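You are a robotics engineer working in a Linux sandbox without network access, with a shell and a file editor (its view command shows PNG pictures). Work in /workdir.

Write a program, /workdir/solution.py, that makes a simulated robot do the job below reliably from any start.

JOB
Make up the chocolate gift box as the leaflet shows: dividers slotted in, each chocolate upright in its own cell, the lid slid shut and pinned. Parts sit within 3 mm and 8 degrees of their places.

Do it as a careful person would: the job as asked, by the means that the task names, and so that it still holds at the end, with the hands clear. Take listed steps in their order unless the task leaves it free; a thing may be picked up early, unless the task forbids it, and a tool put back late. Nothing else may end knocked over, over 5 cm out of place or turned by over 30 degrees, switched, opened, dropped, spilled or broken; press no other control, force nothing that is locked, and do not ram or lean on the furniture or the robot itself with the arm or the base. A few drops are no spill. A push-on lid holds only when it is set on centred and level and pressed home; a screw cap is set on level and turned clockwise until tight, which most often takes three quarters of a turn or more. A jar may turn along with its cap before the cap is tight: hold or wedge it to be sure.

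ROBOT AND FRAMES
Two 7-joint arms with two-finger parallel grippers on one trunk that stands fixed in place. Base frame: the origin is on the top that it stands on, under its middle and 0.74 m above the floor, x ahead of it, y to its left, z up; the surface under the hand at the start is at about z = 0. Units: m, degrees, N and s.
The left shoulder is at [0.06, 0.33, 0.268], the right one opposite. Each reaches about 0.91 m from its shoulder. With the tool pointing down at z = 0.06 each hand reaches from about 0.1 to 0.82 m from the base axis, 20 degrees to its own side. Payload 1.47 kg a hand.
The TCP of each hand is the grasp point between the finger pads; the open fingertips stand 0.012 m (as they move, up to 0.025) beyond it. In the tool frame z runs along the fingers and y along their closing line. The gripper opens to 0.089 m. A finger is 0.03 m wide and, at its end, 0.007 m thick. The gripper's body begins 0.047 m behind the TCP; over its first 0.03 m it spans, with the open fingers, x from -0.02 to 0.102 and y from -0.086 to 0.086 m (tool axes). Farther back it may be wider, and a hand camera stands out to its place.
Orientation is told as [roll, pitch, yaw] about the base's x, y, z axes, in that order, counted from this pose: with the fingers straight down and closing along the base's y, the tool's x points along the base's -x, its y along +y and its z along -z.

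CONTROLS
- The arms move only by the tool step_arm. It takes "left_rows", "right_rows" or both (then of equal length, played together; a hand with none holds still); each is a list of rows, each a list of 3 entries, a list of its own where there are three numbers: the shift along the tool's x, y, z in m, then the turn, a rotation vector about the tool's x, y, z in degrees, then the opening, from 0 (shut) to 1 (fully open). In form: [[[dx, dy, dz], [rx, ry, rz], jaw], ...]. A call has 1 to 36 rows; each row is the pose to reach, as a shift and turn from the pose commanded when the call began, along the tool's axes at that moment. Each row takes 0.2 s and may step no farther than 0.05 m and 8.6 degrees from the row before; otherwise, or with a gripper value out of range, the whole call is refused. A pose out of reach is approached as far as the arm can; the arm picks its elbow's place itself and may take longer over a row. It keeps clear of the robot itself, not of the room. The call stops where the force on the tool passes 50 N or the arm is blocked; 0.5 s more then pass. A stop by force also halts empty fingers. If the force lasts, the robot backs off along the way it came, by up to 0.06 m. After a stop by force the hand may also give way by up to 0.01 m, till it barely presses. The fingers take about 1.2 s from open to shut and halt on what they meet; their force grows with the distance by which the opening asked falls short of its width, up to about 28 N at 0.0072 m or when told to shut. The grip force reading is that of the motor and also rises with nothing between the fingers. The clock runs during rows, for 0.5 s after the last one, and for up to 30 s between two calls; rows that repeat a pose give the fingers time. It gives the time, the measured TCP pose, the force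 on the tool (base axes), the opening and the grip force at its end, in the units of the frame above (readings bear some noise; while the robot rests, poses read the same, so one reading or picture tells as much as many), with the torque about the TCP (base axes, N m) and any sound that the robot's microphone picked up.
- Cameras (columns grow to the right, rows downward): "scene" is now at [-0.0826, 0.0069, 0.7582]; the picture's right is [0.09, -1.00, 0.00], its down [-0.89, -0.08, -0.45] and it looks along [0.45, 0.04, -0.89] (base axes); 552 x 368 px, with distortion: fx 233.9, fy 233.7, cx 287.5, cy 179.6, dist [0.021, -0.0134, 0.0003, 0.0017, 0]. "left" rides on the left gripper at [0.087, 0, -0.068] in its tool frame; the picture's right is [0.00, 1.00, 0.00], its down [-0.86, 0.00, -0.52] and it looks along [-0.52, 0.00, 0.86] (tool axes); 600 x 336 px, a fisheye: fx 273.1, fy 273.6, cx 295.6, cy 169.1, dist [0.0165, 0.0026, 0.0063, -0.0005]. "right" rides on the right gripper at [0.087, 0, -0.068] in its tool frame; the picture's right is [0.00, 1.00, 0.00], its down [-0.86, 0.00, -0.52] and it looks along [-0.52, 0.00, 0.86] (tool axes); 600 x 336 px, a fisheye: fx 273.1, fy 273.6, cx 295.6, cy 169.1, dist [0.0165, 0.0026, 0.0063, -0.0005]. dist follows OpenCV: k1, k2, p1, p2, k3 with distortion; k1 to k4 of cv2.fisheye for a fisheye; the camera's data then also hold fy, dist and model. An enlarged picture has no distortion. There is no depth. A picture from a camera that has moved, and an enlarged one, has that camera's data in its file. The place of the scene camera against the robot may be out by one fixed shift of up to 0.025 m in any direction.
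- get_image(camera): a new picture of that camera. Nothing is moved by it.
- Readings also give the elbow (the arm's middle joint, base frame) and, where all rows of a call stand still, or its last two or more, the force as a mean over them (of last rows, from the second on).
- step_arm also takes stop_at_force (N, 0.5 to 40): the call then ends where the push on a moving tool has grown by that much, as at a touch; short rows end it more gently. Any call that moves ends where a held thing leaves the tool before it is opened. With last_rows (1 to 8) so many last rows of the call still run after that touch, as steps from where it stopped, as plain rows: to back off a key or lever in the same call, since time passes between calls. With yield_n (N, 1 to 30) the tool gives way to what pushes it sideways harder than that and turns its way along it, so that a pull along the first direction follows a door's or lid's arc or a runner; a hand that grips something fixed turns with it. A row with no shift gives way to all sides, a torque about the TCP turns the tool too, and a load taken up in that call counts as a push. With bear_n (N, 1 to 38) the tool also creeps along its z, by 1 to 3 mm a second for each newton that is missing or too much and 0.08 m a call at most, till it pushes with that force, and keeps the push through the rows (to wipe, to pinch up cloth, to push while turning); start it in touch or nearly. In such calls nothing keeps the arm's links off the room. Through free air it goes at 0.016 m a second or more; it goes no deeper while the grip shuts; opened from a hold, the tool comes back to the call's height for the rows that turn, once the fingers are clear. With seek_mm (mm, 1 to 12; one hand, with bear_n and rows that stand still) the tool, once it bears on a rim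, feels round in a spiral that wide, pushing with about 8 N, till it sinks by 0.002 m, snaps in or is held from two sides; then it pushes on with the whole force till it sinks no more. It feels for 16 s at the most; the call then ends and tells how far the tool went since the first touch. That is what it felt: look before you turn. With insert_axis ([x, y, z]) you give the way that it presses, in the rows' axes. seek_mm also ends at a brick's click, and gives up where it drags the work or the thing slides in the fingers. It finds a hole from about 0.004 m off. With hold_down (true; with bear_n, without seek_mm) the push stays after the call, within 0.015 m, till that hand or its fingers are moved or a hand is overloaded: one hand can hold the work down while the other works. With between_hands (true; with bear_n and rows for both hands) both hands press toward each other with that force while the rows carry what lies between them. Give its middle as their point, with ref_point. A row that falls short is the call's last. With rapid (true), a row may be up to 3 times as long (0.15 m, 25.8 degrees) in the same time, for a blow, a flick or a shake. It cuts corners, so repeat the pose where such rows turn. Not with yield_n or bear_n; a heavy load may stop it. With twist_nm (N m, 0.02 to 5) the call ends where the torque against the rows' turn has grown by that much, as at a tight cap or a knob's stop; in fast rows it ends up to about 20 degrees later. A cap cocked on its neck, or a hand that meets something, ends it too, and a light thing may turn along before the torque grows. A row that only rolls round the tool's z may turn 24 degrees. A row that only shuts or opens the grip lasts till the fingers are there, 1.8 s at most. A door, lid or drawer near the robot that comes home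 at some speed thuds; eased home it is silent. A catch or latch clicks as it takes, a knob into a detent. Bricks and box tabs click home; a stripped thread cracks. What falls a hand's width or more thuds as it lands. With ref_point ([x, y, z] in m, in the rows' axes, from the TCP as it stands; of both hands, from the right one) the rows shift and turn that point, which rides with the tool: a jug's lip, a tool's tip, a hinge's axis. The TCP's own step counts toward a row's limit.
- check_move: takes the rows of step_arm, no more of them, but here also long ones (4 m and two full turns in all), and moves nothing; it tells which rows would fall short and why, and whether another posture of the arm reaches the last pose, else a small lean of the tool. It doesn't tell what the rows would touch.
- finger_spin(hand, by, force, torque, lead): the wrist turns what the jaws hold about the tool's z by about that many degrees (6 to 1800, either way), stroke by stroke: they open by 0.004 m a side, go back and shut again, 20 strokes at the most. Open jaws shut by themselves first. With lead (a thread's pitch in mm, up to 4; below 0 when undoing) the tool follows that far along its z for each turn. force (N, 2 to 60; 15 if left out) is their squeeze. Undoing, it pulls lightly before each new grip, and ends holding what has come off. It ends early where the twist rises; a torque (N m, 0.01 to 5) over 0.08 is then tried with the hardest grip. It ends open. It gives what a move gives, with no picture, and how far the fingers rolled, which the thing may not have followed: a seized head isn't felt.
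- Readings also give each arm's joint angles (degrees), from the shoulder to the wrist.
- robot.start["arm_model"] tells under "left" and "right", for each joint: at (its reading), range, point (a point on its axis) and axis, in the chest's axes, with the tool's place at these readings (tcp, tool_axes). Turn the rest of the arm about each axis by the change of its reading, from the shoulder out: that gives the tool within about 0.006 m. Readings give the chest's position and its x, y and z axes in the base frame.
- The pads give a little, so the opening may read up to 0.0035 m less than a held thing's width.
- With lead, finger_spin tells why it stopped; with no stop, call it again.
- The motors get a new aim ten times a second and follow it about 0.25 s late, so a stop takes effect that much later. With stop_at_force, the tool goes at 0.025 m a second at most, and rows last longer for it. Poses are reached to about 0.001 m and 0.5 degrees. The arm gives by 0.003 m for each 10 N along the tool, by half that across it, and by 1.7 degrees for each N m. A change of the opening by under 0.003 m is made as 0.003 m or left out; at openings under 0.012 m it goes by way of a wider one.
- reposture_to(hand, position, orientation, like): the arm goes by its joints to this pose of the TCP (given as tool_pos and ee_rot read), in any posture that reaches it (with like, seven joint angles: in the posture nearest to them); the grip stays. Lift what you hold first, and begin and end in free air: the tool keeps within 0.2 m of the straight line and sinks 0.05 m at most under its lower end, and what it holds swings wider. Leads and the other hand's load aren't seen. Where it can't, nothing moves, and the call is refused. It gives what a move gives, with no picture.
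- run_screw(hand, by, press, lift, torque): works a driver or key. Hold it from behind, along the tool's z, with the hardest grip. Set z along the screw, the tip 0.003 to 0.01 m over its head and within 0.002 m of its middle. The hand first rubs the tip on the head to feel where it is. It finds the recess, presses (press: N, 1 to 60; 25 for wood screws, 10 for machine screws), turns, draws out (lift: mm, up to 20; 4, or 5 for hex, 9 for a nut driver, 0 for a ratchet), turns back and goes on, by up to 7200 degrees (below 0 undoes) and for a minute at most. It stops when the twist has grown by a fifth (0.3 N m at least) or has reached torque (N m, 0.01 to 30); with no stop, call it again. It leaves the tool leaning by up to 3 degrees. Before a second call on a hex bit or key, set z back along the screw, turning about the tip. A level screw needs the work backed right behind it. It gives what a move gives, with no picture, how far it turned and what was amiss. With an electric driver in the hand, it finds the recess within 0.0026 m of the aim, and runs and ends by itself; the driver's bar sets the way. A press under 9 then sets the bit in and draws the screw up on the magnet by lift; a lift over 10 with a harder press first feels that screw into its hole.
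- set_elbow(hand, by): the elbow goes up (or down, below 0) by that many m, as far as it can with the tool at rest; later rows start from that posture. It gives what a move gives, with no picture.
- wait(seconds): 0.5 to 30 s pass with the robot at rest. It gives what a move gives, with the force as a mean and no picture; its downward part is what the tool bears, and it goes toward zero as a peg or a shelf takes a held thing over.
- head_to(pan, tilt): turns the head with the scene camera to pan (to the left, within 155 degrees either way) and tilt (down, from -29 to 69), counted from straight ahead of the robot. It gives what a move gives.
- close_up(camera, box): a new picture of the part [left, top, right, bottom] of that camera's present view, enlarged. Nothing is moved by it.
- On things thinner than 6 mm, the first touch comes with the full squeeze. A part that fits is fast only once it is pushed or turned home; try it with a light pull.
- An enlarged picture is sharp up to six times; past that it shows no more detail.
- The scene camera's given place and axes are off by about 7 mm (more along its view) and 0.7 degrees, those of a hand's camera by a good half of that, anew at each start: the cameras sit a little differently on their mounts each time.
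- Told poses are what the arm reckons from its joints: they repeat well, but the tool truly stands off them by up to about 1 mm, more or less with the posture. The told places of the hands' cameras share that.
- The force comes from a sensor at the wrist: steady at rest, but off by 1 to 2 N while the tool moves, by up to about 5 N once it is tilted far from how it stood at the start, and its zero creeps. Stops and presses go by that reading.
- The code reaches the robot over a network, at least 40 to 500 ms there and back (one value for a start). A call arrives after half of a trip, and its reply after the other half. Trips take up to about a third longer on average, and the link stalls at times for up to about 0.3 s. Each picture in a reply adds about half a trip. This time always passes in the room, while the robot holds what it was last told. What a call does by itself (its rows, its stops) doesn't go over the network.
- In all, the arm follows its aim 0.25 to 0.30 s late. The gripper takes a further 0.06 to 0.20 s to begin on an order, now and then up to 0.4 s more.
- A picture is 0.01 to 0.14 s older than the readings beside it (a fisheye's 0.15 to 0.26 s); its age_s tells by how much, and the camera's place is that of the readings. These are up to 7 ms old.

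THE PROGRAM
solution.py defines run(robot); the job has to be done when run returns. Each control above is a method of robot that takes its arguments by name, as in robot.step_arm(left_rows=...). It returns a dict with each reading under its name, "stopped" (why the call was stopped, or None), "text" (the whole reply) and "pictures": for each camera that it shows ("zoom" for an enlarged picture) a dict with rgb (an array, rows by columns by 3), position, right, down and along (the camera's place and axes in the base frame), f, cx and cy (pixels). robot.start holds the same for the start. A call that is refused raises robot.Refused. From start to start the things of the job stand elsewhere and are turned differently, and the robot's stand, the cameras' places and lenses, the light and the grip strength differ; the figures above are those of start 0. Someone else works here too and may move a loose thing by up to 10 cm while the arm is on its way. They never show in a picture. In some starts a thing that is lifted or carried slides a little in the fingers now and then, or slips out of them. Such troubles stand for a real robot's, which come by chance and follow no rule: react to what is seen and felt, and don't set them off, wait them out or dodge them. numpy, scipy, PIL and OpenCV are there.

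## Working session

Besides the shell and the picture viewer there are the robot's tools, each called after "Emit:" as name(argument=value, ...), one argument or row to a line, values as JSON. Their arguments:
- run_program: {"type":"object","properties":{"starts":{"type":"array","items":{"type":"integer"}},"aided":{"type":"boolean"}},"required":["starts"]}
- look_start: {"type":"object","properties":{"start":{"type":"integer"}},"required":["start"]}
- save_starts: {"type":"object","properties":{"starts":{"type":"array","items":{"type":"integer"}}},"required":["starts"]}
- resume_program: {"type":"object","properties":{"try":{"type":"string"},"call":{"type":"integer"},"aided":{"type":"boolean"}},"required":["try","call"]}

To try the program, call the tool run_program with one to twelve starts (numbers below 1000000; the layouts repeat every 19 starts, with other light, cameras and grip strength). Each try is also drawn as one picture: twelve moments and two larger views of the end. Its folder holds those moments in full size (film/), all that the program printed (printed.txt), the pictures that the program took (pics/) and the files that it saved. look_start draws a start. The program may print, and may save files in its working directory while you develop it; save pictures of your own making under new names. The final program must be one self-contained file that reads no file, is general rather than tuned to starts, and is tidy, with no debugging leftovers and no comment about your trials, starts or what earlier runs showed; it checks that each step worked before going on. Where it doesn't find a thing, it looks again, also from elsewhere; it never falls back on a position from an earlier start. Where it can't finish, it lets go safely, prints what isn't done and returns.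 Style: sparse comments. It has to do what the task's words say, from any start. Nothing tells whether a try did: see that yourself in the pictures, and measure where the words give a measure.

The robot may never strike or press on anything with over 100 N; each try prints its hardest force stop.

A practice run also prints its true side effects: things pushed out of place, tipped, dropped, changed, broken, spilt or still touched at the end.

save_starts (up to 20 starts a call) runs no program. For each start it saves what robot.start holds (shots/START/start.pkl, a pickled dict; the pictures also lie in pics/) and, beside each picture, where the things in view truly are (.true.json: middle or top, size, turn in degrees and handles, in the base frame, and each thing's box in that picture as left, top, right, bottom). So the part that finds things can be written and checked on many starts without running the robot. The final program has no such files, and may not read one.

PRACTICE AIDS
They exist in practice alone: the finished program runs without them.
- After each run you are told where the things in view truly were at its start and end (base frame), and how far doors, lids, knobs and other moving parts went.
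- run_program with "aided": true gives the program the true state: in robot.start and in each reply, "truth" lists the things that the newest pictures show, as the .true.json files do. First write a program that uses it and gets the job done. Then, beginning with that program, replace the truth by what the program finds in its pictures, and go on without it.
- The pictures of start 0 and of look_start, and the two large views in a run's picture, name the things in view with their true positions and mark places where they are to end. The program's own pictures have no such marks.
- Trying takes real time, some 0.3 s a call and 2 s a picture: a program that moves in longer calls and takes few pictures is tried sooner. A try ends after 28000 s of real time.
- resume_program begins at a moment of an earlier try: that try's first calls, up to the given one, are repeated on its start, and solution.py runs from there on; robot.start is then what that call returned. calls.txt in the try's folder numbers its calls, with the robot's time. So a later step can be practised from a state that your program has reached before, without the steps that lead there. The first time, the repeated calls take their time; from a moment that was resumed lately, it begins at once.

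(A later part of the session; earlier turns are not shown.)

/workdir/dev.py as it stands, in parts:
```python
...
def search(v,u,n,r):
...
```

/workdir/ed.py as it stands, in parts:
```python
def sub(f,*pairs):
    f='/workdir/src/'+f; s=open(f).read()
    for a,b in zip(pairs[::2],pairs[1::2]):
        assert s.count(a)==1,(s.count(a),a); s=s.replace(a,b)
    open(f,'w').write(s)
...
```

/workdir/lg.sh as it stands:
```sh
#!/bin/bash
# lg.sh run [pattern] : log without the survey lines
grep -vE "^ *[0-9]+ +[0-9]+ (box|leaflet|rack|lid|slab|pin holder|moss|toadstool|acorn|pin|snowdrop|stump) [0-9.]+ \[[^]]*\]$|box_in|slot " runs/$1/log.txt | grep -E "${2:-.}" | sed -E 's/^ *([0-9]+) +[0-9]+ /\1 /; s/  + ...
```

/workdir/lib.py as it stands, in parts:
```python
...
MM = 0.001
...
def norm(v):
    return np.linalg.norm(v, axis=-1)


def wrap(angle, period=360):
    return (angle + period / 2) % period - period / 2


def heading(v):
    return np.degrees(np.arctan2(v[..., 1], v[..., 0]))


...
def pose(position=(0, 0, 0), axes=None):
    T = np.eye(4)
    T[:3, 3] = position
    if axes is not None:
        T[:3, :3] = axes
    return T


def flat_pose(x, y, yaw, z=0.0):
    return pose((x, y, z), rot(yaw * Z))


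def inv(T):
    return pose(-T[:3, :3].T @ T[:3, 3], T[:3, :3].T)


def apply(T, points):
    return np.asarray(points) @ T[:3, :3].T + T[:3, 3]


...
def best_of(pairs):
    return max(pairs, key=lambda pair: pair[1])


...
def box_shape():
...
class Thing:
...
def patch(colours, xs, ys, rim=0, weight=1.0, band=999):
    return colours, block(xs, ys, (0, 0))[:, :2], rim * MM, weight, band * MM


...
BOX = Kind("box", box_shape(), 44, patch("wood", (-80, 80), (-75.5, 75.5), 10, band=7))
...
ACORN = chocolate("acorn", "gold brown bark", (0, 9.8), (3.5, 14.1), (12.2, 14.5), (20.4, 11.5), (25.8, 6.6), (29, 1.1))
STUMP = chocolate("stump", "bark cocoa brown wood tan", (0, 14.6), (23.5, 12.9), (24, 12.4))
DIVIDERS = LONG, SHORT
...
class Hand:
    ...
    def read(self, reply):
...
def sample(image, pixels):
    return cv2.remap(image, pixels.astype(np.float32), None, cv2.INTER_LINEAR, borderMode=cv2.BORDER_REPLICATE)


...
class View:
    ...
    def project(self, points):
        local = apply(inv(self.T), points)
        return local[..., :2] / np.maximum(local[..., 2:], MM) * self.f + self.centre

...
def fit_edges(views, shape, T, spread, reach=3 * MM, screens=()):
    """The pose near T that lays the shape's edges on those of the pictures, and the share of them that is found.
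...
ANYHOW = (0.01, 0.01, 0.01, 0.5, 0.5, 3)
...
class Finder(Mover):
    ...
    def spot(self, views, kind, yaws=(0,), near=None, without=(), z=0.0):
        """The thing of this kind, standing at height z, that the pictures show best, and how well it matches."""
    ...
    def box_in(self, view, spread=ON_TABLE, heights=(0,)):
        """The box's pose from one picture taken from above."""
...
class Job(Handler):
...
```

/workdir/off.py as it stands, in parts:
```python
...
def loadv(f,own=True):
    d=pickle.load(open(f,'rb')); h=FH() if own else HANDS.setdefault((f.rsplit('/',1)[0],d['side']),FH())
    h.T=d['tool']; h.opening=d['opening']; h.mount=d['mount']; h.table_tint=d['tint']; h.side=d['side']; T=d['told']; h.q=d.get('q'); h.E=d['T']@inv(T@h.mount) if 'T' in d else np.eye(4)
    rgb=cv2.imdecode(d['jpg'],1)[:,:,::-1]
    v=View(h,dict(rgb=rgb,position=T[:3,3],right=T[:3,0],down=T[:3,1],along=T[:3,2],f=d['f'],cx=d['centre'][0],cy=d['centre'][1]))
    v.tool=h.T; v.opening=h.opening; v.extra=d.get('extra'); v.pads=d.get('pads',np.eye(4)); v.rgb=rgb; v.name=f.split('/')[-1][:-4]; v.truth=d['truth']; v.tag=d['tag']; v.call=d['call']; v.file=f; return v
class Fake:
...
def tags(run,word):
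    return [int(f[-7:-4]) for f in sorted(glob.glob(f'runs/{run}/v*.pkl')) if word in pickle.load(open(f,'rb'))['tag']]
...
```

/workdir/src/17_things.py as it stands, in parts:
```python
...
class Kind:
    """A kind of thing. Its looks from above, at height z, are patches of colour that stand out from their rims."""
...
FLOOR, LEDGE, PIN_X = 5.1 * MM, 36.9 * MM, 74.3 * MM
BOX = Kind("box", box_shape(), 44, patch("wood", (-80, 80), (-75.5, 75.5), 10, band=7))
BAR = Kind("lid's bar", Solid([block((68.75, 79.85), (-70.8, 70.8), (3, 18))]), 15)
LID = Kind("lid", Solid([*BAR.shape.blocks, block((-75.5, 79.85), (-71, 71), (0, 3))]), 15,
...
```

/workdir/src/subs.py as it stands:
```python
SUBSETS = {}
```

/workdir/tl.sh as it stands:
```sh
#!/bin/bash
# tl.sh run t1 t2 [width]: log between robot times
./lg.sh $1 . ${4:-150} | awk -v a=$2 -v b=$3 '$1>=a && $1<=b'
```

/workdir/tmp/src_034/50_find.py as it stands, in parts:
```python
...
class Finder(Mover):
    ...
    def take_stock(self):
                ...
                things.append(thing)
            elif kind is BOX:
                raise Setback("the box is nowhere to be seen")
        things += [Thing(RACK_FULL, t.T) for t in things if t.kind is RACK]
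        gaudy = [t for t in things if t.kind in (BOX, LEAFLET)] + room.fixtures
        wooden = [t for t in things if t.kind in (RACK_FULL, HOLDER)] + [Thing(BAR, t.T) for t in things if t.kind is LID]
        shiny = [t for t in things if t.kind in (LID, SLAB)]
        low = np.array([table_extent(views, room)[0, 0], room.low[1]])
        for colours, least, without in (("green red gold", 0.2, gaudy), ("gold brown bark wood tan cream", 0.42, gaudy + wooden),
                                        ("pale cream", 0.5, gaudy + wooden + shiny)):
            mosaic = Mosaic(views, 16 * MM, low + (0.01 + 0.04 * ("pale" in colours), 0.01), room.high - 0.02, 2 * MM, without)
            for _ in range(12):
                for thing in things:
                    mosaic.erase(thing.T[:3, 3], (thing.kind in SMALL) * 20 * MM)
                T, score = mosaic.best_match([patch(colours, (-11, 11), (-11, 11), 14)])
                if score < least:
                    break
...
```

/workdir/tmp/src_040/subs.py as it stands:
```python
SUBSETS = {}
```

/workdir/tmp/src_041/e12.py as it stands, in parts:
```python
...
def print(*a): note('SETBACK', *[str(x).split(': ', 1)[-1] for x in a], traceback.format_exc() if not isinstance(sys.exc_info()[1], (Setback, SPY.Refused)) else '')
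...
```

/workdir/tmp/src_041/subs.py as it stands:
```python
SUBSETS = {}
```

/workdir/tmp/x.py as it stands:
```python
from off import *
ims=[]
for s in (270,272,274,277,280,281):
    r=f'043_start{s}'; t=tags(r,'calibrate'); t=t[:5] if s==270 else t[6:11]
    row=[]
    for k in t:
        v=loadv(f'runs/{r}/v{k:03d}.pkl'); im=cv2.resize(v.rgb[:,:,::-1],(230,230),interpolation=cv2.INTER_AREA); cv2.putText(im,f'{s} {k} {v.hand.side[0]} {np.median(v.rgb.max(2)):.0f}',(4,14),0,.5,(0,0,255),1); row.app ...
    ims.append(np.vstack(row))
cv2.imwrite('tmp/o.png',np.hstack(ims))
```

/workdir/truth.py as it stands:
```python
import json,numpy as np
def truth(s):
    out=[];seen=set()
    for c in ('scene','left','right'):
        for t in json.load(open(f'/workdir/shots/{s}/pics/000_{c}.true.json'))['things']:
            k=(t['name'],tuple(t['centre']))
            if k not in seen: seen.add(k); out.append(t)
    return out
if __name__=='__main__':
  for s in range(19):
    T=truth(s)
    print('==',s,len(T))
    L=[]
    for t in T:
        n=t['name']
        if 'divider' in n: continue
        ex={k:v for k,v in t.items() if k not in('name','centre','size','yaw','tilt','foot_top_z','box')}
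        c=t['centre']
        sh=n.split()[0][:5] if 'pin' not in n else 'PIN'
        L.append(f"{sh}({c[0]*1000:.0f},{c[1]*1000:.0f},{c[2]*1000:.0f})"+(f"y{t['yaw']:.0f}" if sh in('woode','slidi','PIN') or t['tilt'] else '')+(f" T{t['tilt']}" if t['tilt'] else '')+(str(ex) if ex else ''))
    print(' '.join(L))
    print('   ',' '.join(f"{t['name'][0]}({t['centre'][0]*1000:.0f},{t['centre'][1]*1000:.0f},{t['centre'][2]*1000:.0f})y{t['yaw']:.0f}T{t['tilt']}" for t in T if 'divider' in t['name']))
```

View /workdir/tmp/o.png

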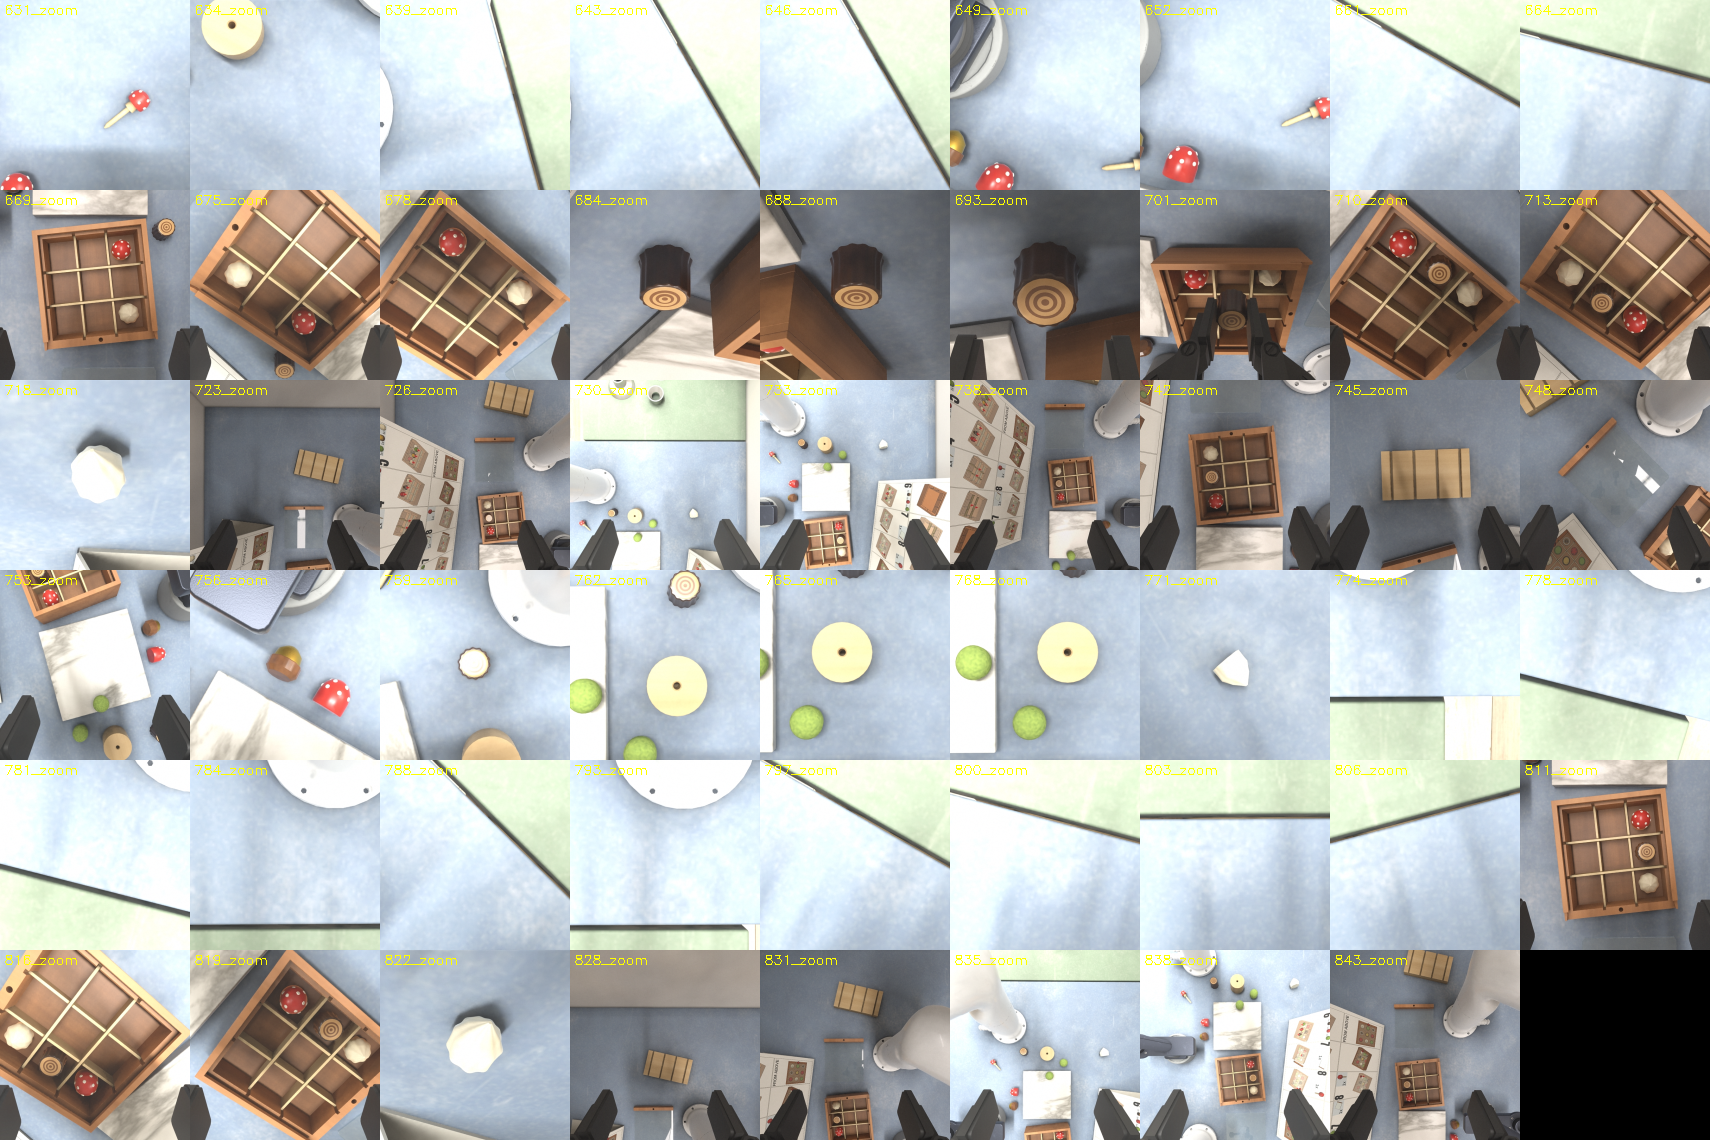

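```bash
cd /workdir && rm tmp/o.png; python3 tmp/x.py && ls tmp/o.png
```

```text
tmp/o.png
```

View /workdir/tmp/o.png

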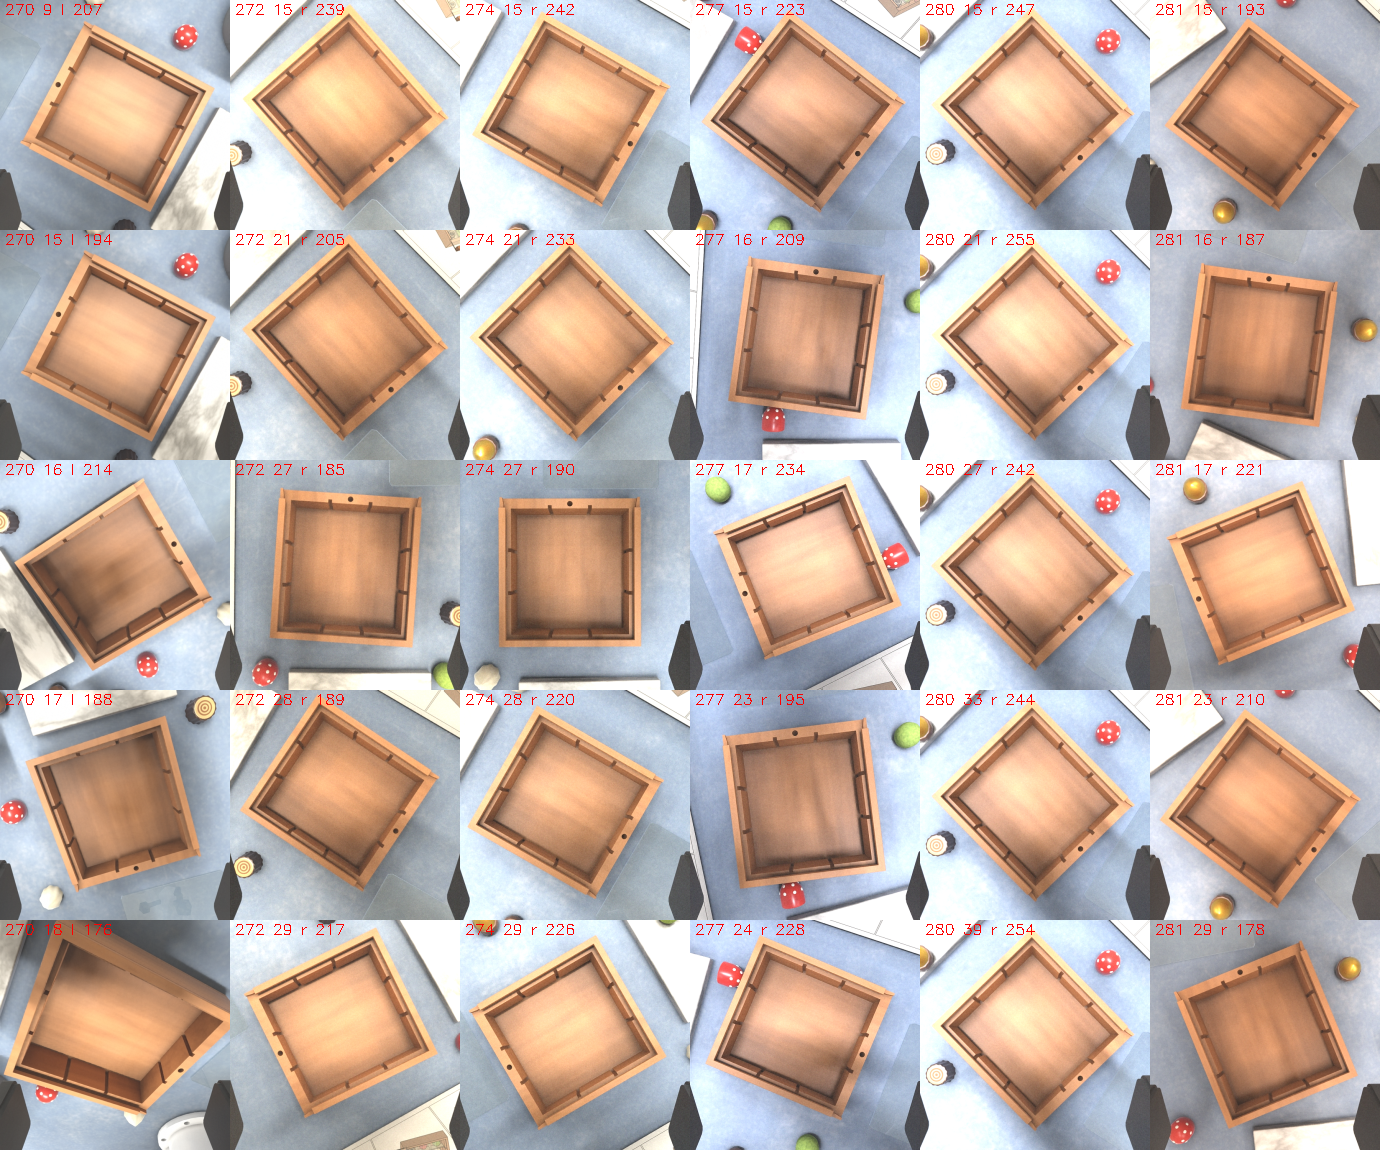

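```bash
cd /workdir && cat > tmp/x.py <<'E'
from off import *
lib.note=lambda *a:0
j=Job(Fake(0))
def trial(v,colours):
    BOX.patches=(patch(colours,(-80,80),(-75.5,75.5),10,band=7),)
    u=[u for u in v.truth if 'box' in u['name']][0]; j.box=Thing(BOX,flat_pose(*u['centre'][:2],u['yaw'])); v.hand.calibrated=False
    box,score=best_of(j.spot([v],BOX,range(0,180,5),j.box.middle,z=z) for z in np.arange(-0.024,0.025,0.006))
    fits=[fit_edges([v],BOX.shape,box.T@flat_pose(0,0,turn,z),ANYHOW) for turn in (0,90,180,270) for z in (-.005,0,.005)]
    T,share=best_of(fits)
    return '%s: %.2f %.2f %s'%(colours,score,share,np.round((T-box.T)[:3,3]*1e3))
for s,ks in {270:(9,16),272:(15,21,29),274:(15,28),277:(17,24),280:(15,21),281:(17,23)}.items():
    for k in ks:
        v=loadv(f'runs/043_start{s}/v{k:03d}.pkl'); print(s,k,*[trial(v,c) for c in ('wood','wood tan','wood tan cream')],sep=' | ',flush=True)
E
python3 tmp/x.py
```

```text
270 | 9 | wood: 0.79 0.44 [-0. -2. -1.] | wood tan: 0.90 0.80 [-1. -1.  0.] | wood tan cream: 0.92 0.80 [ 1. -1.  0.]
270 | 16 | wood: 0.86 0.86 [ 0. -1.  1.] | wood tan: 0.93 0.86 [ 0. -1.  1.] | wood tan cream: 0.93 0.86 [ 0. -1.  1.]
272 | 15 | wood: 0.79 0.37 [ 1. -2. -2.] | wood tan: 0.77 0.47 [ 1. -2. -1.] | wood tan cream: 0.75 0.80 [ 0. -1.  1.]
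272 | 21 | wood: 0.76 0.48 [ 1. -2. -1.] | wood tan: 0.92 0.81 [-0. -1.  0.] | wood tan cream: 0.93 0.81 [-0. -1.  0.]
272 | 29 | wood: 0.82 0.48 [-1. -1. -2.] | wood tan: 0.91 0.83 [ 0. -1.  0.] | wood tan cream: 0.92 0.83 [ 0. -1.  0.]
274 | 15 | wood: 0.83 0.47 [-1. -1.  3.] | wood tan: 0.83 0.82 [-0. -1.  4.] | wood tan cream: 0.84 0.82 [-0. -1.  4.]
274 | 28 | wood: 0.78 0.51 [-0. -1. -3.] | wood tan: 0.92 0.84 [-0. -1.  4.] | wood tan cream: 0.91 0.84 [-0. -1.  4.]
277 | 17 | wood: 0.85 0.53 [-1. -1.  3.] | wood tan: 0.92 0.88 [ 0. -1.  4.] | wood tan cream: 0.91 0.88 [ 0. -1.  4.]
277 | 24 | wood: 0.77 0.85 [ 3.  0. 10.] | wood tan: 0.91 0.85 [-1. -1.  4.] | wood tan cream: 0.90 0.85 [ 0. -2.  4.]
280 | 15 | wood: 0.85 0.48 [-0. -1.  1.] | wood tan: 0.85 0.82 [-0. -1.  2.] | wood tan cream: 0.86 0.82 [-0. -1.  2.]
280 | 21 | wood: 0.81 0.48 [-1. -1.  1.] | wood tan: 0.78 0.82 [-2.  1.  8.] | wood tan cream: 0.84 0.82 [-0. -1.  2.]
281 | 17 | wood: 0.84 0.44 [ 1. -1.  3.] | wood tan: 0.91 0.83 [ 0. -1.  5.] | wood tan cream: 0.90 0.83 [ 0. -1.  5.]
281 | 23 | wood: 0.81 0.48 [-0. -1.  4.] | wood tan: 0.90 0.80 [ 1. -1.  5.] | wood tan cream: 0.89 0.80 [-1. -2.  5.]
```

```bash
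cd /workdir && cat > tmp/e.py <<'E'
import sys; sys.path.insert(0,'/workdir')
from ed import *
sub('17_things.py','''BOX = Kind("box", box_shape(), 44, patch("wood", (-80, 80), (-75.5, 75.5), 10, band=7))
''','''BOX = Kind("box", box_shape(), 44, *(patch(colours, (-80, 80), (-75.5, 75.5), 10, weight, band=7)
                                     for colours, weight in (("wood", 0.3), ("wood tan cream", 0.7))))
''')
E
python3 tmp/e.py; python3 subs.py; cat > tmp/bx.py <<'E'
# box_in regression: bx.py runglob step
from off import *
out=[]; lib.note=lambda *a:out.append(a)
j=Job(Fake(0)); t0=time.time()
for r in sorted(glob.glob('runs/'+sys.argv[1])):
    res=[]
    for k in sorted(tags(r[5:],'calibrate')+tags(r[5:],'find_box'))[::int(sys.argv[2])]:
        v=loadv(f'{r}/v{k:03d}.pkl')
        if v.T[2,2]>-.95: continue
        u=[u for u in v.truth if 'box' in u['name']][0]; j.box=Thing(BOX,flat_pose(*u['centre'][:2],u['yaw'])); v.hand.calibrated='find_box' in v.tag
        try: T=j.box_in(v) if v.hand.calibrated else j.box_in(v,ANYHOW,np.arange(-0.024,0.025,0.006)); bad=abs(wrap(heading(T[:3,0])-u['yaw']))>3
        except Setback: bad=True
        res.append('%s%.0f/%.0f%s'%('f'*v.hand.calibrated,100*out[-1][1],100*out[-1][2].max(),'BAD'*int(bad)))
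    print(r[14:],*res,flush=True)
E
(OMP_NUM_THREADS=1 timeout 570 python3 tmp/bx.py '043_*' 2 > tmp/a.txt 2>&1 & OMP_NUM_THREADS=1 timeout 570 python3 tmp/bx.py '040_*' 2 > tmp/b.txt 2>&1; wait); cat tmp/a.txt tmp/b.txt
```

```text
2428 solution.py
270 82/80 91/86 90/84 f90/85
271 93/79 92/84 90/74 92/77 f77/75 f89/69
272 92/79 89/81 72/47BAD 90/81 79/83 81/82 88/82 f89/73
273 92/82 92/80 92/86 91/87 f90/87
274 89/86 90/85 74/82 90/82 83/83 79/84 93/83 92/84 90/81 80/86
275 93/80 90/83 90/82 90/80 f92/82
276 91/85 91/81 92/82 91/85 f89/83 f90/80 f91/76
277 91/85 88/90 85/85 81/88 85/85 89/88 82/89 82/85 90/87 74/54 86/87 89/87 82/89 89/86
278 91/84 91/81 90/84 90/87 f91/85
279 89/86 87/88 89/84 90/86 f92/84
280 91/84 91/84 73/82 77/81 73/48BAD 89/82 79/83 63/42BAD 86/84
281 91/85 91/83 89/79 79/83 89/81 80/82 86/82 73/81 89/82 89/82 82/83 f77/80
240 89/83 91/81 92/81 92/83 f91/84
241 92/82 91/85 93/78 92/80 f89/78 f89/73
242 91/88 91/88 92/81 91/84 f90/86
243 91/77 91/79 93/80 91/85 f91/83
244 92/77 90/78 90/73 91/76 f89/72
245 93/83 93/83 93/77 92/79 f91/82 f90/73
246 90/82 89/87 91/84 92/85 f91/86
247 93/89 93/86 91/80 91/81 f91/85
248 89/77 89/82 92/79 91/82 f91/79
249 89/80 90/80 94/75 93/77 f91/75
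250 92/85 92/82 92/80 92/81 f90/81
251 92/81 88/86 91/80 91/80 f90/79
```

```bash
cd /workdir && ./tl.sh 043_start271 955 996 | cut -c1-150; echo; ./tl.sh 043_start271 1150 1178 | cut -c1-170; echo; ./tl.sh 043_start272 800 835| cut -c1-150; echo; ./tl.sh 043_start275 590 644| cut -c1-150; echo; ./tl.sh 043_start276 765 797| cut -c1-150; echo; ./tl.sh 043_start279 545 594| cut -c1-150
```

```text
958 left 0.0 [ 0.15 0.35 14.47]
971 refit box [ 0.31 0.14 -0.1 0.06 0. -0.01] 0.89
971 refit acorn [ 0.17 0.11 0.23 -0.05 -0.06 0. ] 0.96
971 CHECK acorn [ 0.17 0.11 0.23 -0.05 -0.06 0. ]
971 true-est acorn [ 0.65 -0.58 0.17] tilt 0 0 
971 STEP moss [-47. -44.] 
981 no outline moss left [285. 276. 16.]
994 no outline moss right [285. 276. 16.]
994 SETBACK the moss cannot be made out where it was seen. 
994 STEP moss [-47. -44.] 

1160 pinch moss 10.0 [-4.27 -4.54 0. ] 0.024 0.0176 0.0 [0.2 0.4 0. ]
1162 drawn 0.0176 0.0 [0.8 0.5 0.3]
1176 refit box [-0.02 0.07 -0.08 0. 0.01 -0.02] 0.91
1176 refit moss [-6.75 5.79 -0.05 -0.17 0.04 -0. ] 0.5
1176 CHECK moss [-6.75 5.79 -0.05 -0.17 0.04 -0. ]
1176 true-est moss [ 47.61 -96.83 -0.2 ] tilt 0 0 
1176 SETBACK the left hand finds no free way. 
1176 STEP moss [-47. -44.] 

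803 left 0.0 [ 0.43 -0.59 10.83]
818 refit box [ 0.03 0.18 -0.04 0.02 0. -0.02] 0.92
818 refit stump [-0.04 -0.71 -0.28 -1.2 -0.61 0. ] 0.56
818 CHECK stump [-0.04 -0.71 -0.28 -1.2 -0.61 0. ]
818 true-est stump [-1.3 -0.77 0.1 ] tilt 0 1 
818 STEP snowdrop [-47. 0.] 
828 inspect snowdrop [361.17 235.36 24.37] tilt 1 share 0.86 lead 0.77
834 approach snowdrop left 120.0 0.0 0.0 0.0 cost 0.0
834 refit snowdrop [ 0.3 -0.13 -0.21 -0. -0.01 -0. ] 0.0
834 SETBACK the snowdrop is not where it should be. 
834 STEP snowdrop [-47. 0.] 

592 refit box [ 0.01 0.21 0.07 0.04 -0.05 0.01] 0.9
592 refit stump [ 0.71 -1.92 -0.38 0.29 0.96 0. ] 0.67
592 CHECK stump [ 0.71 -1.92 -0.38 0.29 0.96 0. ]
592 true-est stump [0.58 0.38 0.15] tilt 0 1 
604 pinch stump 2.0 [-1.67 1.18 0. ] 0.0262 0.0253 9.9 [ 0.8 -0.4 0.4]
605 drawn 0.0253 10.2 [ 0.6 -0.1 0. ]
619 refit box [-0.18 -0.36 -0. -0.01 0.05 0. ] 0.91
619 refit stump [ 0.45 1.36 -0.33 -1.5 0.4 0. ] 0.67
619 CHECK stump [ 0.45 1.36 -0.33 -1.5 0.4 0. ]
619 true-est stump [-0.33 -0.05 0.11] tilt 0 2 
619 STEP snowdrop [-47. 0.] 
631 no outline snowdrop left [320. 487. 16.]
643 no outline snowdrop right [320. 487. 16.]
643 SETBACK the snowdrop cannot be made out where it was seen. 
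643 STEP snowdrop [-47. 0.] 

776 inspect snowdrop [487.6 230.12 12.51] tilt 2 share 0.88 lead 0.60
782 approach snowdrop left 170.0 0.0 -10.0 0.0 cost 6.7
782 refit snowdrop [ 0. 0.02 -0.65 0.1 0.02 -0. ] 0.79
782 true-est snowdrop [-0.06 -0.09 -0.51] tilt 0 0 
788 grasp snowdrop 0.0281 0.0274 12.6 [-0.1 0.2 0.4]
796 refit snowdrop [-0.96 0.09 0.23 0.4 0.14 -0. ] 0.21
796 SETBACK the snowdrop is not where it should be. 
796 STEP snowdrop [47. 44.] 

545 left 0.0 [-0.12 -0.48 13.48]
560 refit box [ 0.11 -0.05 -0.09 0. -0.1 0.01] 0.93
560 refit toadstool [ 0.53 -0.46 -0.24 -0.21 0.08 0. ] 0.94
560 CHECK toadstool [ 0.53 -0.46 -0.24 -0.21 0.08 0. ]
560 true-est toadstool [0.23 0.94 0.45] tilt 0 0 
560 STEP snowdrop [47. 44.] 
570 no outline snowdrop left [330. 360. 16.]
593 no outline snowdrop right [330. 360. 16.]
593 SETBACK the snowdrop cannot be made out where it was seen. 
593 STEP snowdrop [47. 44.] 
```

```bash
cd /workdir && rm -f tmp/o.png; python3 vt.py 043_start272 820 835; python3 vt.py 043_start276 790 797; python3 vt.py 043_start271 1163 1177; ./tl.sh 043_start272 835 960 | grep "snowdrop" | cut -c1-140; ./tl.sh 043_start276 797 830 | cut -c1-140 | head -4; cat vt.py; cat > tmp/x.py <<'E'
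import glob,re,collections,numpy as np
P=collections.defaultdict(list); A=collections.defaultdict(list); S=collections.defaultdict(list)
for f in sorted(glob.glob('runs/0[34]*/log.txt')):
    if f[5:8] not in('031','032','034','038','040','043'): continue
    L=open(f).read().split('\n')
    for i,l in enumerate(L[:-3]):
        m=re.search(r'refit (moss|stump|acorn|toadstool|snowdrop|pin) \[(.*)\] ([\d.]+)',l)
        if not m: continue
        k,sh=m[1],float(m[3]); off=np.array(m[2].split(),float)
        if 'approach' in L[i-1]: S[k].append(sh); continue
        if 'refit box' not in L[i-1]: continue
        if 'CHECK' in L[i+1]:
            t=re.search(r'true-est \w+ \[(.*?)\]',L[i+2]); e=np.linalg.norm(np.array(t[1].split(),float)) if t else 99
            (P if e<8 else A)[k].append(sh)
        else: A[k].append(sh)
for k in P: print(k,len(P[k]),'present',sorted(P[k])[:8],'absent',len(A[k]),sorted(A[k])[-6:],'sight',len(S[k]),sorted(S[k])[:6])
E
python3 tmp/x.py
```

```text
[(103, 824.9), (104, 828.3), (105, 834.0)]
[(91, 796.0)]
[(143, 1169.8), (144, 1175.6)]
898 refit snowdrop [-2.56 2.16 0.1 -0.07 -0.04 0. ] 0.37
908 inspect snowdrop [321.7 194.27 24.41] tilt 1 share 0.83 lead 0.73
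914 approach snowdrop left 140.0 0.0 0.0 0.0 cost 0.0
914 refit snowdrop [-0.05 0.31 -0.37 0.05 -0.18 0. ] 0.82
914 true-est snowdrop [-0.83 -0.43 -0.41] tilt 0 0 
920 grasp snowdrop 0.0282 0.0268 16.0 [ 0.1 -0.2 0.4]
924 refit snowdrop [ 0.22 0.34 -0.12 0.59 0.36 0. ] 0.67
924 true-est snowdrop [-0.52 0.57 -0.14] tilt 1 1 
943 refit snowdrop [-0.5 0.55 -0.01 -0.09 -0.1 0. ] 0.58
943 CHECK snowdrop [-0.5 0.55 -0.01 -0.09 -0.1 0. ]
943 true-est snowdrop [-0.45 -0.67 -0.39] tilt 0 0 
804 set down [420.12 389.74 12.08] tilt 0 drop 0.1
# vt.py run t1 t2 : numbers of the views taken between two robot times
import sys,glob,pickle
run=sys.argv[1]; calls=[l.split() for l in open(f'runs/{run}/calls.txt') if 'close_up' in l]
print([(k,float(c[1])) for k,c in enumerate(calls) if float(sys.argv[2])<=float(c[1])<=float(sys.argv[3])])
toadstool 248 present [0.68, 0.74, 0.74, 0.75, 0.77, 0.78, 0.78, 0.78] absent 20 [0.23, 0.23, 0.24, 0.26, 0.35, 0.35] sight 177 [0.0, 0.0, 0.0, 0.0, 0.89, 0.89]
snowdrop 237 present [0.53, 0.53, 0.54, 0.54, 0.55, 0.55, 0.55, 0.55] absent 13 [0.26, 0.26, 0.28, 0.28, 0.37, 0.38] sight 196 [0.0, 0.0, 0.0, 0.03, 0.05, 0.56]
stump 276 present [0.44, 0.45, 0.48, 0.48, 0.49, 0.51, 0.51, 0.52] absent 24 [0.28, 0.29, 0.31, 0.32, 0.43, 0.45] sight 156 [0.0, 0.0, 0.63, 0.68, 0.68, 0.69]
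moss 238 present [0.75, 0.8, 0.8, 0.82, 0.84, 0.84, 0.86, 0.86] absent 12 [0.36, 0.46, 0.48, 0.48, 0.5, 0.51] sight 169 [0.0, 0.08, 0.99, 1.0, 1.0, 1.0]
acorn 119 present [0.63, 0.68, 0.69, 0.69, 0.71, 0.72, 0.73, 0.74] absent 5 [0.19, 0.2, 0.23, 0.25, 0.36] sight 90 [0.0, 0.05, 0.75, 0.76, 0.8, 0.8]
pin 65 present [0.58, 0.64, 0.66, 0.67, 0.67, 0.68, 0.68, 0.69] absent 8 [0.18, 0.19, 0.2, 0.2, 0.24, 0.27] sight 108 [0.0, 0.89, 0.93, 0.93, 0.93, 0.93]
```

```bash
cd /workdir && cat > tmp/x.py <<'E'
from off import *
ims=[]
for s,k in ((272,103),(272,104),(272,105),(276,91),(271,143),(271,144)):
    v=loadv(f'runs/043_start{s}/v{k:03d}.pkl'); im=cv2.resize(v.rgb[:,:,::-1],(400,400),interpolation=cv2.INTER_AREA); cv2.putText(im,f'{s} {k}',(4,14),0,.5,(0,0,255),1); ims.append(im)
cv2.imwrite('tmp/o.png',np.vstack([np.hstack(ims[:3]),np.hstack(ims[3:])]))
v=loadv('runs/043_start276/v091.pkl'); print([(u['name'],apply(inv(v.tool),u['centre'])*1e3,u['tilt']) for u in v.truth if 'snow' in u['name']])
E
python3 tmp/x.py; grep -n "def packing_grips" -A22 src/70_job.py
```

```text
[('snowdrop chocolate', array([-9.67,  0.17, 10.08]), 0), ('snowdrop chocolate', array([351.38, 118.33,  88.29]), 0)]
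299:    def packing_grips(self, thing, place):
300-        """For each hand, the grips by which it can put a chocolate straight into its cell."""
301-        shape, z = thing.shape, HOLDS[thing.kind] - WAIST
302-        width = 2 * max(np.interp(z, shape.z, shape.r), shape.r[shape.z > z].max())
303-        for hand in self.hands_for(thing.middle) * (thing.tilt < 35):
304-            grips = Grips(z * Z, width, range(0, 360, 10), (0,), (0, -3, 3, -7, 7, -10, 10))
305-            grips.hand = hand
306-            for k, aside in enumerate(grips.aside[:7]):
307-                poses, costs = self.cell_poses(place, inv(grips.poses[k]), width)
308-                fine = np.isfinite(costs)
309-                reached = np.isfinite(self.postures(hand, self.box.T @ poses[fine])[:, 0])
310-                grips.costs[grips.aside == aside] = abs(aside) / 4 + min(costs[fine][reached], default=np.inf)
311-            yield grips
312-
313-    def pack_chocolate(self, kind, place):
314-        steady = math.degrees(math.atan2(kind.shape.r[0], WAIST)) - 12
315-        hand = self.take_upright(self.loose(kind), lambda thing: self.packing_grips(thing, place), righting_grips,
316-                                 lambda tilt: tilt / 5 if tilt < steady else 12 + abs(tilt - 100) / 10)
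317-        poses, costs = self.cell_poses(place, hand.load.T, hand.opening)
318-        goal = poses[self.reach(hand, self.box.T @ poses, costs, HOVER)]
319-        hand.rest()
320-        self.sight_load(hand, [hand.picture(np.array([0, 0.05, 1]), 33)], (2 * MM, 2 * MM, 0.7 * MM, 2, 2, 0.01))
321-        # It is aimed a hair toward the box's middle, where it is easier to get at.
```

View /workdir/tmp/o.png

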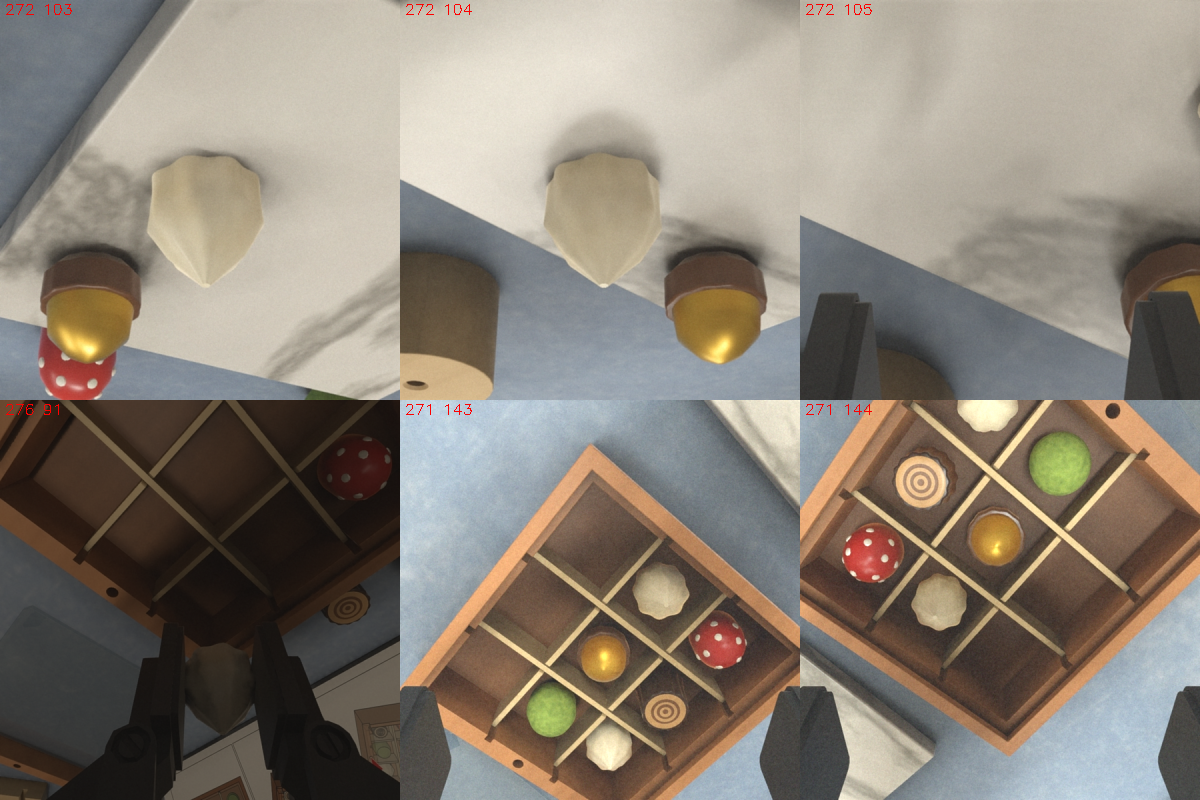

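```bash
cd /workdir; grep -n "class Lathe" -A52 src/15_shapes.py; cat > tmp/x.py <<'E'
from off import *
lib.note=lambda *a:0
ims=[];rs=np.arange(0.5,13,.25); profs=[]
for r in sorted(glob.glob('runs/040_*'))[:12]:
    n=0
    for k in tags(r[5:],'take_round sight'):
        v=loadv(f'{r}/v{k:03d}.pkl'); tr=[u for u in v.truth if 'stump' in u['name'] and u['tilt']<2 and norm(v.project(np.array(u['centre']))-v.size/2)<60]
        if not tr or n: continue
        n=1; T,sh=fit_edges([v],STUMP.shape,pose(tr[0]['centre']),(2*MM,2*MM,2*MM,1,1,.01))
        P=np.stack(np.meshgrid(np.arange(-15,15,.15),np.arange(-15,15,.15),[12],indexing='ij'),-1)[:,:,0]*MM
        ims.append(sample(v.rgb[:,:,::-1].copy(),v.project(apply(T,P))))
        a=np.radians(np.arange(0,360,5)); P=np.stack([rs[:,None]*np.cos(a),rs[:,None]*np.sin(a),12+0*rs[:,None]*a],-1)*MM
        p=sample(v.image,v.project(apply(T,P)))[...,1].mean(1); profs.append(p-p.max())
cv2.imwrite('tmp/o.png',np.vstack([np.hstack(ims[:5]),np.hstack(ims[5:10])]))
print(np.c_[rs,np.mean(profs,0),np.std(profs,0)].T)
E
python3 tmp/x.py
```

```text
41:class Lathe:
42-    """A shape that is round about its z axis, from pairs of height and radius in mm."""
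43-
44-    def __init__(self, *profile):
45-        self.z, self.r = np.array(profile).T * MM
46-        circle = rot(np.arange(0, 360, 12)[:, None] * Z) @ X
47-        self.rings = self.r[:, None, None] * circle + self.z[:, None, None] * Z
48-        self.points = self.rings.reshape(-1, 3)
49-        self.hulls = np.split(self.points, len(circle) * (1 + np.flatnonzero(np.diff(self.z) == 0)))
50-        self.blocks = np.array([(hull.min(0), hull.max(0)) for hull in self.hulls]) * (0.85, 0.85, 1)
51-        self.radius = self.r.max()
52-
53-    def extent(self, cosine):
54-        """How far the shape reaches in directions at this cosine to its axis."""
55-        cosine = np.clip(cosine, -1, 1)[..., None]
56-        return (self.z * cosine + self.r * np.sqrt(1 - cosine ** 2)).max(-1)
57-
58-    def distance(self, points):
59-        cosines = np.cos(np.radians(np.arange(0, 181, 10)))
60-        reach = points[..., 2:] * cosines + norm(points[..., None, :2]) * np.sqrt(1 - cosines ** 2)
61-        return (reach - self.extent(cosines)).max(-1)
62-
63-    def edges(self, eye):
64-        """Points and directions on the outline, and on the rim of a flat end that faces the eye."""
65-        camera = inv(pose(eye, upright_along(-eye)))
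66-
67-        def flat(points):
68-            local = apply(camera, points)
69-            return np.float32(local[:, :2] / local[:, 2:] * norm(eye) / MM)
70-
71-        outlines = [hull[cv2.convexHull(flat(hull), returnPoints=False)[:, 0]] for hull in self.hulls]
72-        rims = [self.rings[k] for k, sign in ((0, -1), (-1, 1))
73-                if self.r[k] > 8 * MM and sign * unit(eye - self.z[k] * Z)[2] > 0.2]
74-        points, directions = [], []
75-        for loop in outlines + rims:
76-            sides = np.roll(loop, -1, 0) - loop
77-            run = np.r_[0, np.cumsum(norm(flat(loop + sides) - flat(loop)))]
78-            part, k = np.modf(np.interp(np.arange(0, run[-1] - 0.1, 1.2), run, np.arange(len(run))))
79-            k = k.astype(int)
80-            along = loop[k] + part[:, None] * sides[k]
81-            covers = [flat(other) for other in outlines if other is not loop and len(outlines) > 1]
82-            free = [all(cv2.pointPolygonTest(cover, p, False) < 0 for cover in covers) for p in flat(along)]
83-            points.append(along[free])
84-            directions.append(unit(sides[k][free]))
85-        return np.concatenate(points), np.concatenate(directions)
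86-
87-
88-def box_shape():
89-    blocks = [block((-80, 80), (-75.5, 75.5), (0, 5.1)),
90-              block((-80, -73.2), (-75.5, 75.5), (41.6, 45.8)), block((-80, -76.5), (-75.5, 75.5), (36.9, 41.6))]
91-    for s in (-1, 1):
92-        blocks += [block((-80, 80), (s * 68.05, s * 75.5), (5.1, 36.9)),
93-                   block((s * 72.5, s * 80), (-68.05, 68.05), (5.1, 36.9)),
[[ 0.5   0.75  1.    1.25  1.5   1.75  2.    2.25  2.5   2.75  3.    3.25  3.5   3.75  4.    4.25  4.5   4.75  5.    5.25  5.5   5.75  6.    6.25  6.5   6.75  7.    7.25  7.5
   7.75  8.    8.25  8.5   8.75  9.    9.25  9.5   9.75 10.   10.25 10.5  10.75 11.   11.25 11.5  11.75 12.   12.25 12.5  12.75]
 [-0.46 -0.43 -0.4  -0.37 -0.27 -0.13 -0.07 -0.07 -0.07 -0.09 -0.15 -0.24 -0.33 -0.39 -0.4  -0.39 -0.37 -0.27 -0.14 -0.08 -0.07 -0.07 -0.08 -0.15 -0.24 -0.33 -0.39 -0.4  -0.39
  -0.37 -0.27 -0.13 -0.08 -0.06 -0.03 -0.01 -0.01 -0.02 -0.02 -0.02 -0.03 -0.07 -0.14 -0.31 -0.53 -0.61 -0.62 -0.61 -0.6  -0.55]
 [ 0.07  0.08  0.11  0.12  0.08  0.06  0.07  0.08  0.08  0.08  0.08  0.05  0.08  0.1   0.11  0.12  0.11  0.06  0.07  0.08  0.07  0.07  0.06  0.05  0.04  0.09  0.11  0.11  0.12
   0.11  0.06  0.08  0.08  0.05  0.03  0.02  0.02  0.02  0.03  0.03  0.03  0.07  0.09  0.04  0.16  0.18  0.13  0.09  0.11  0.14]]
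```

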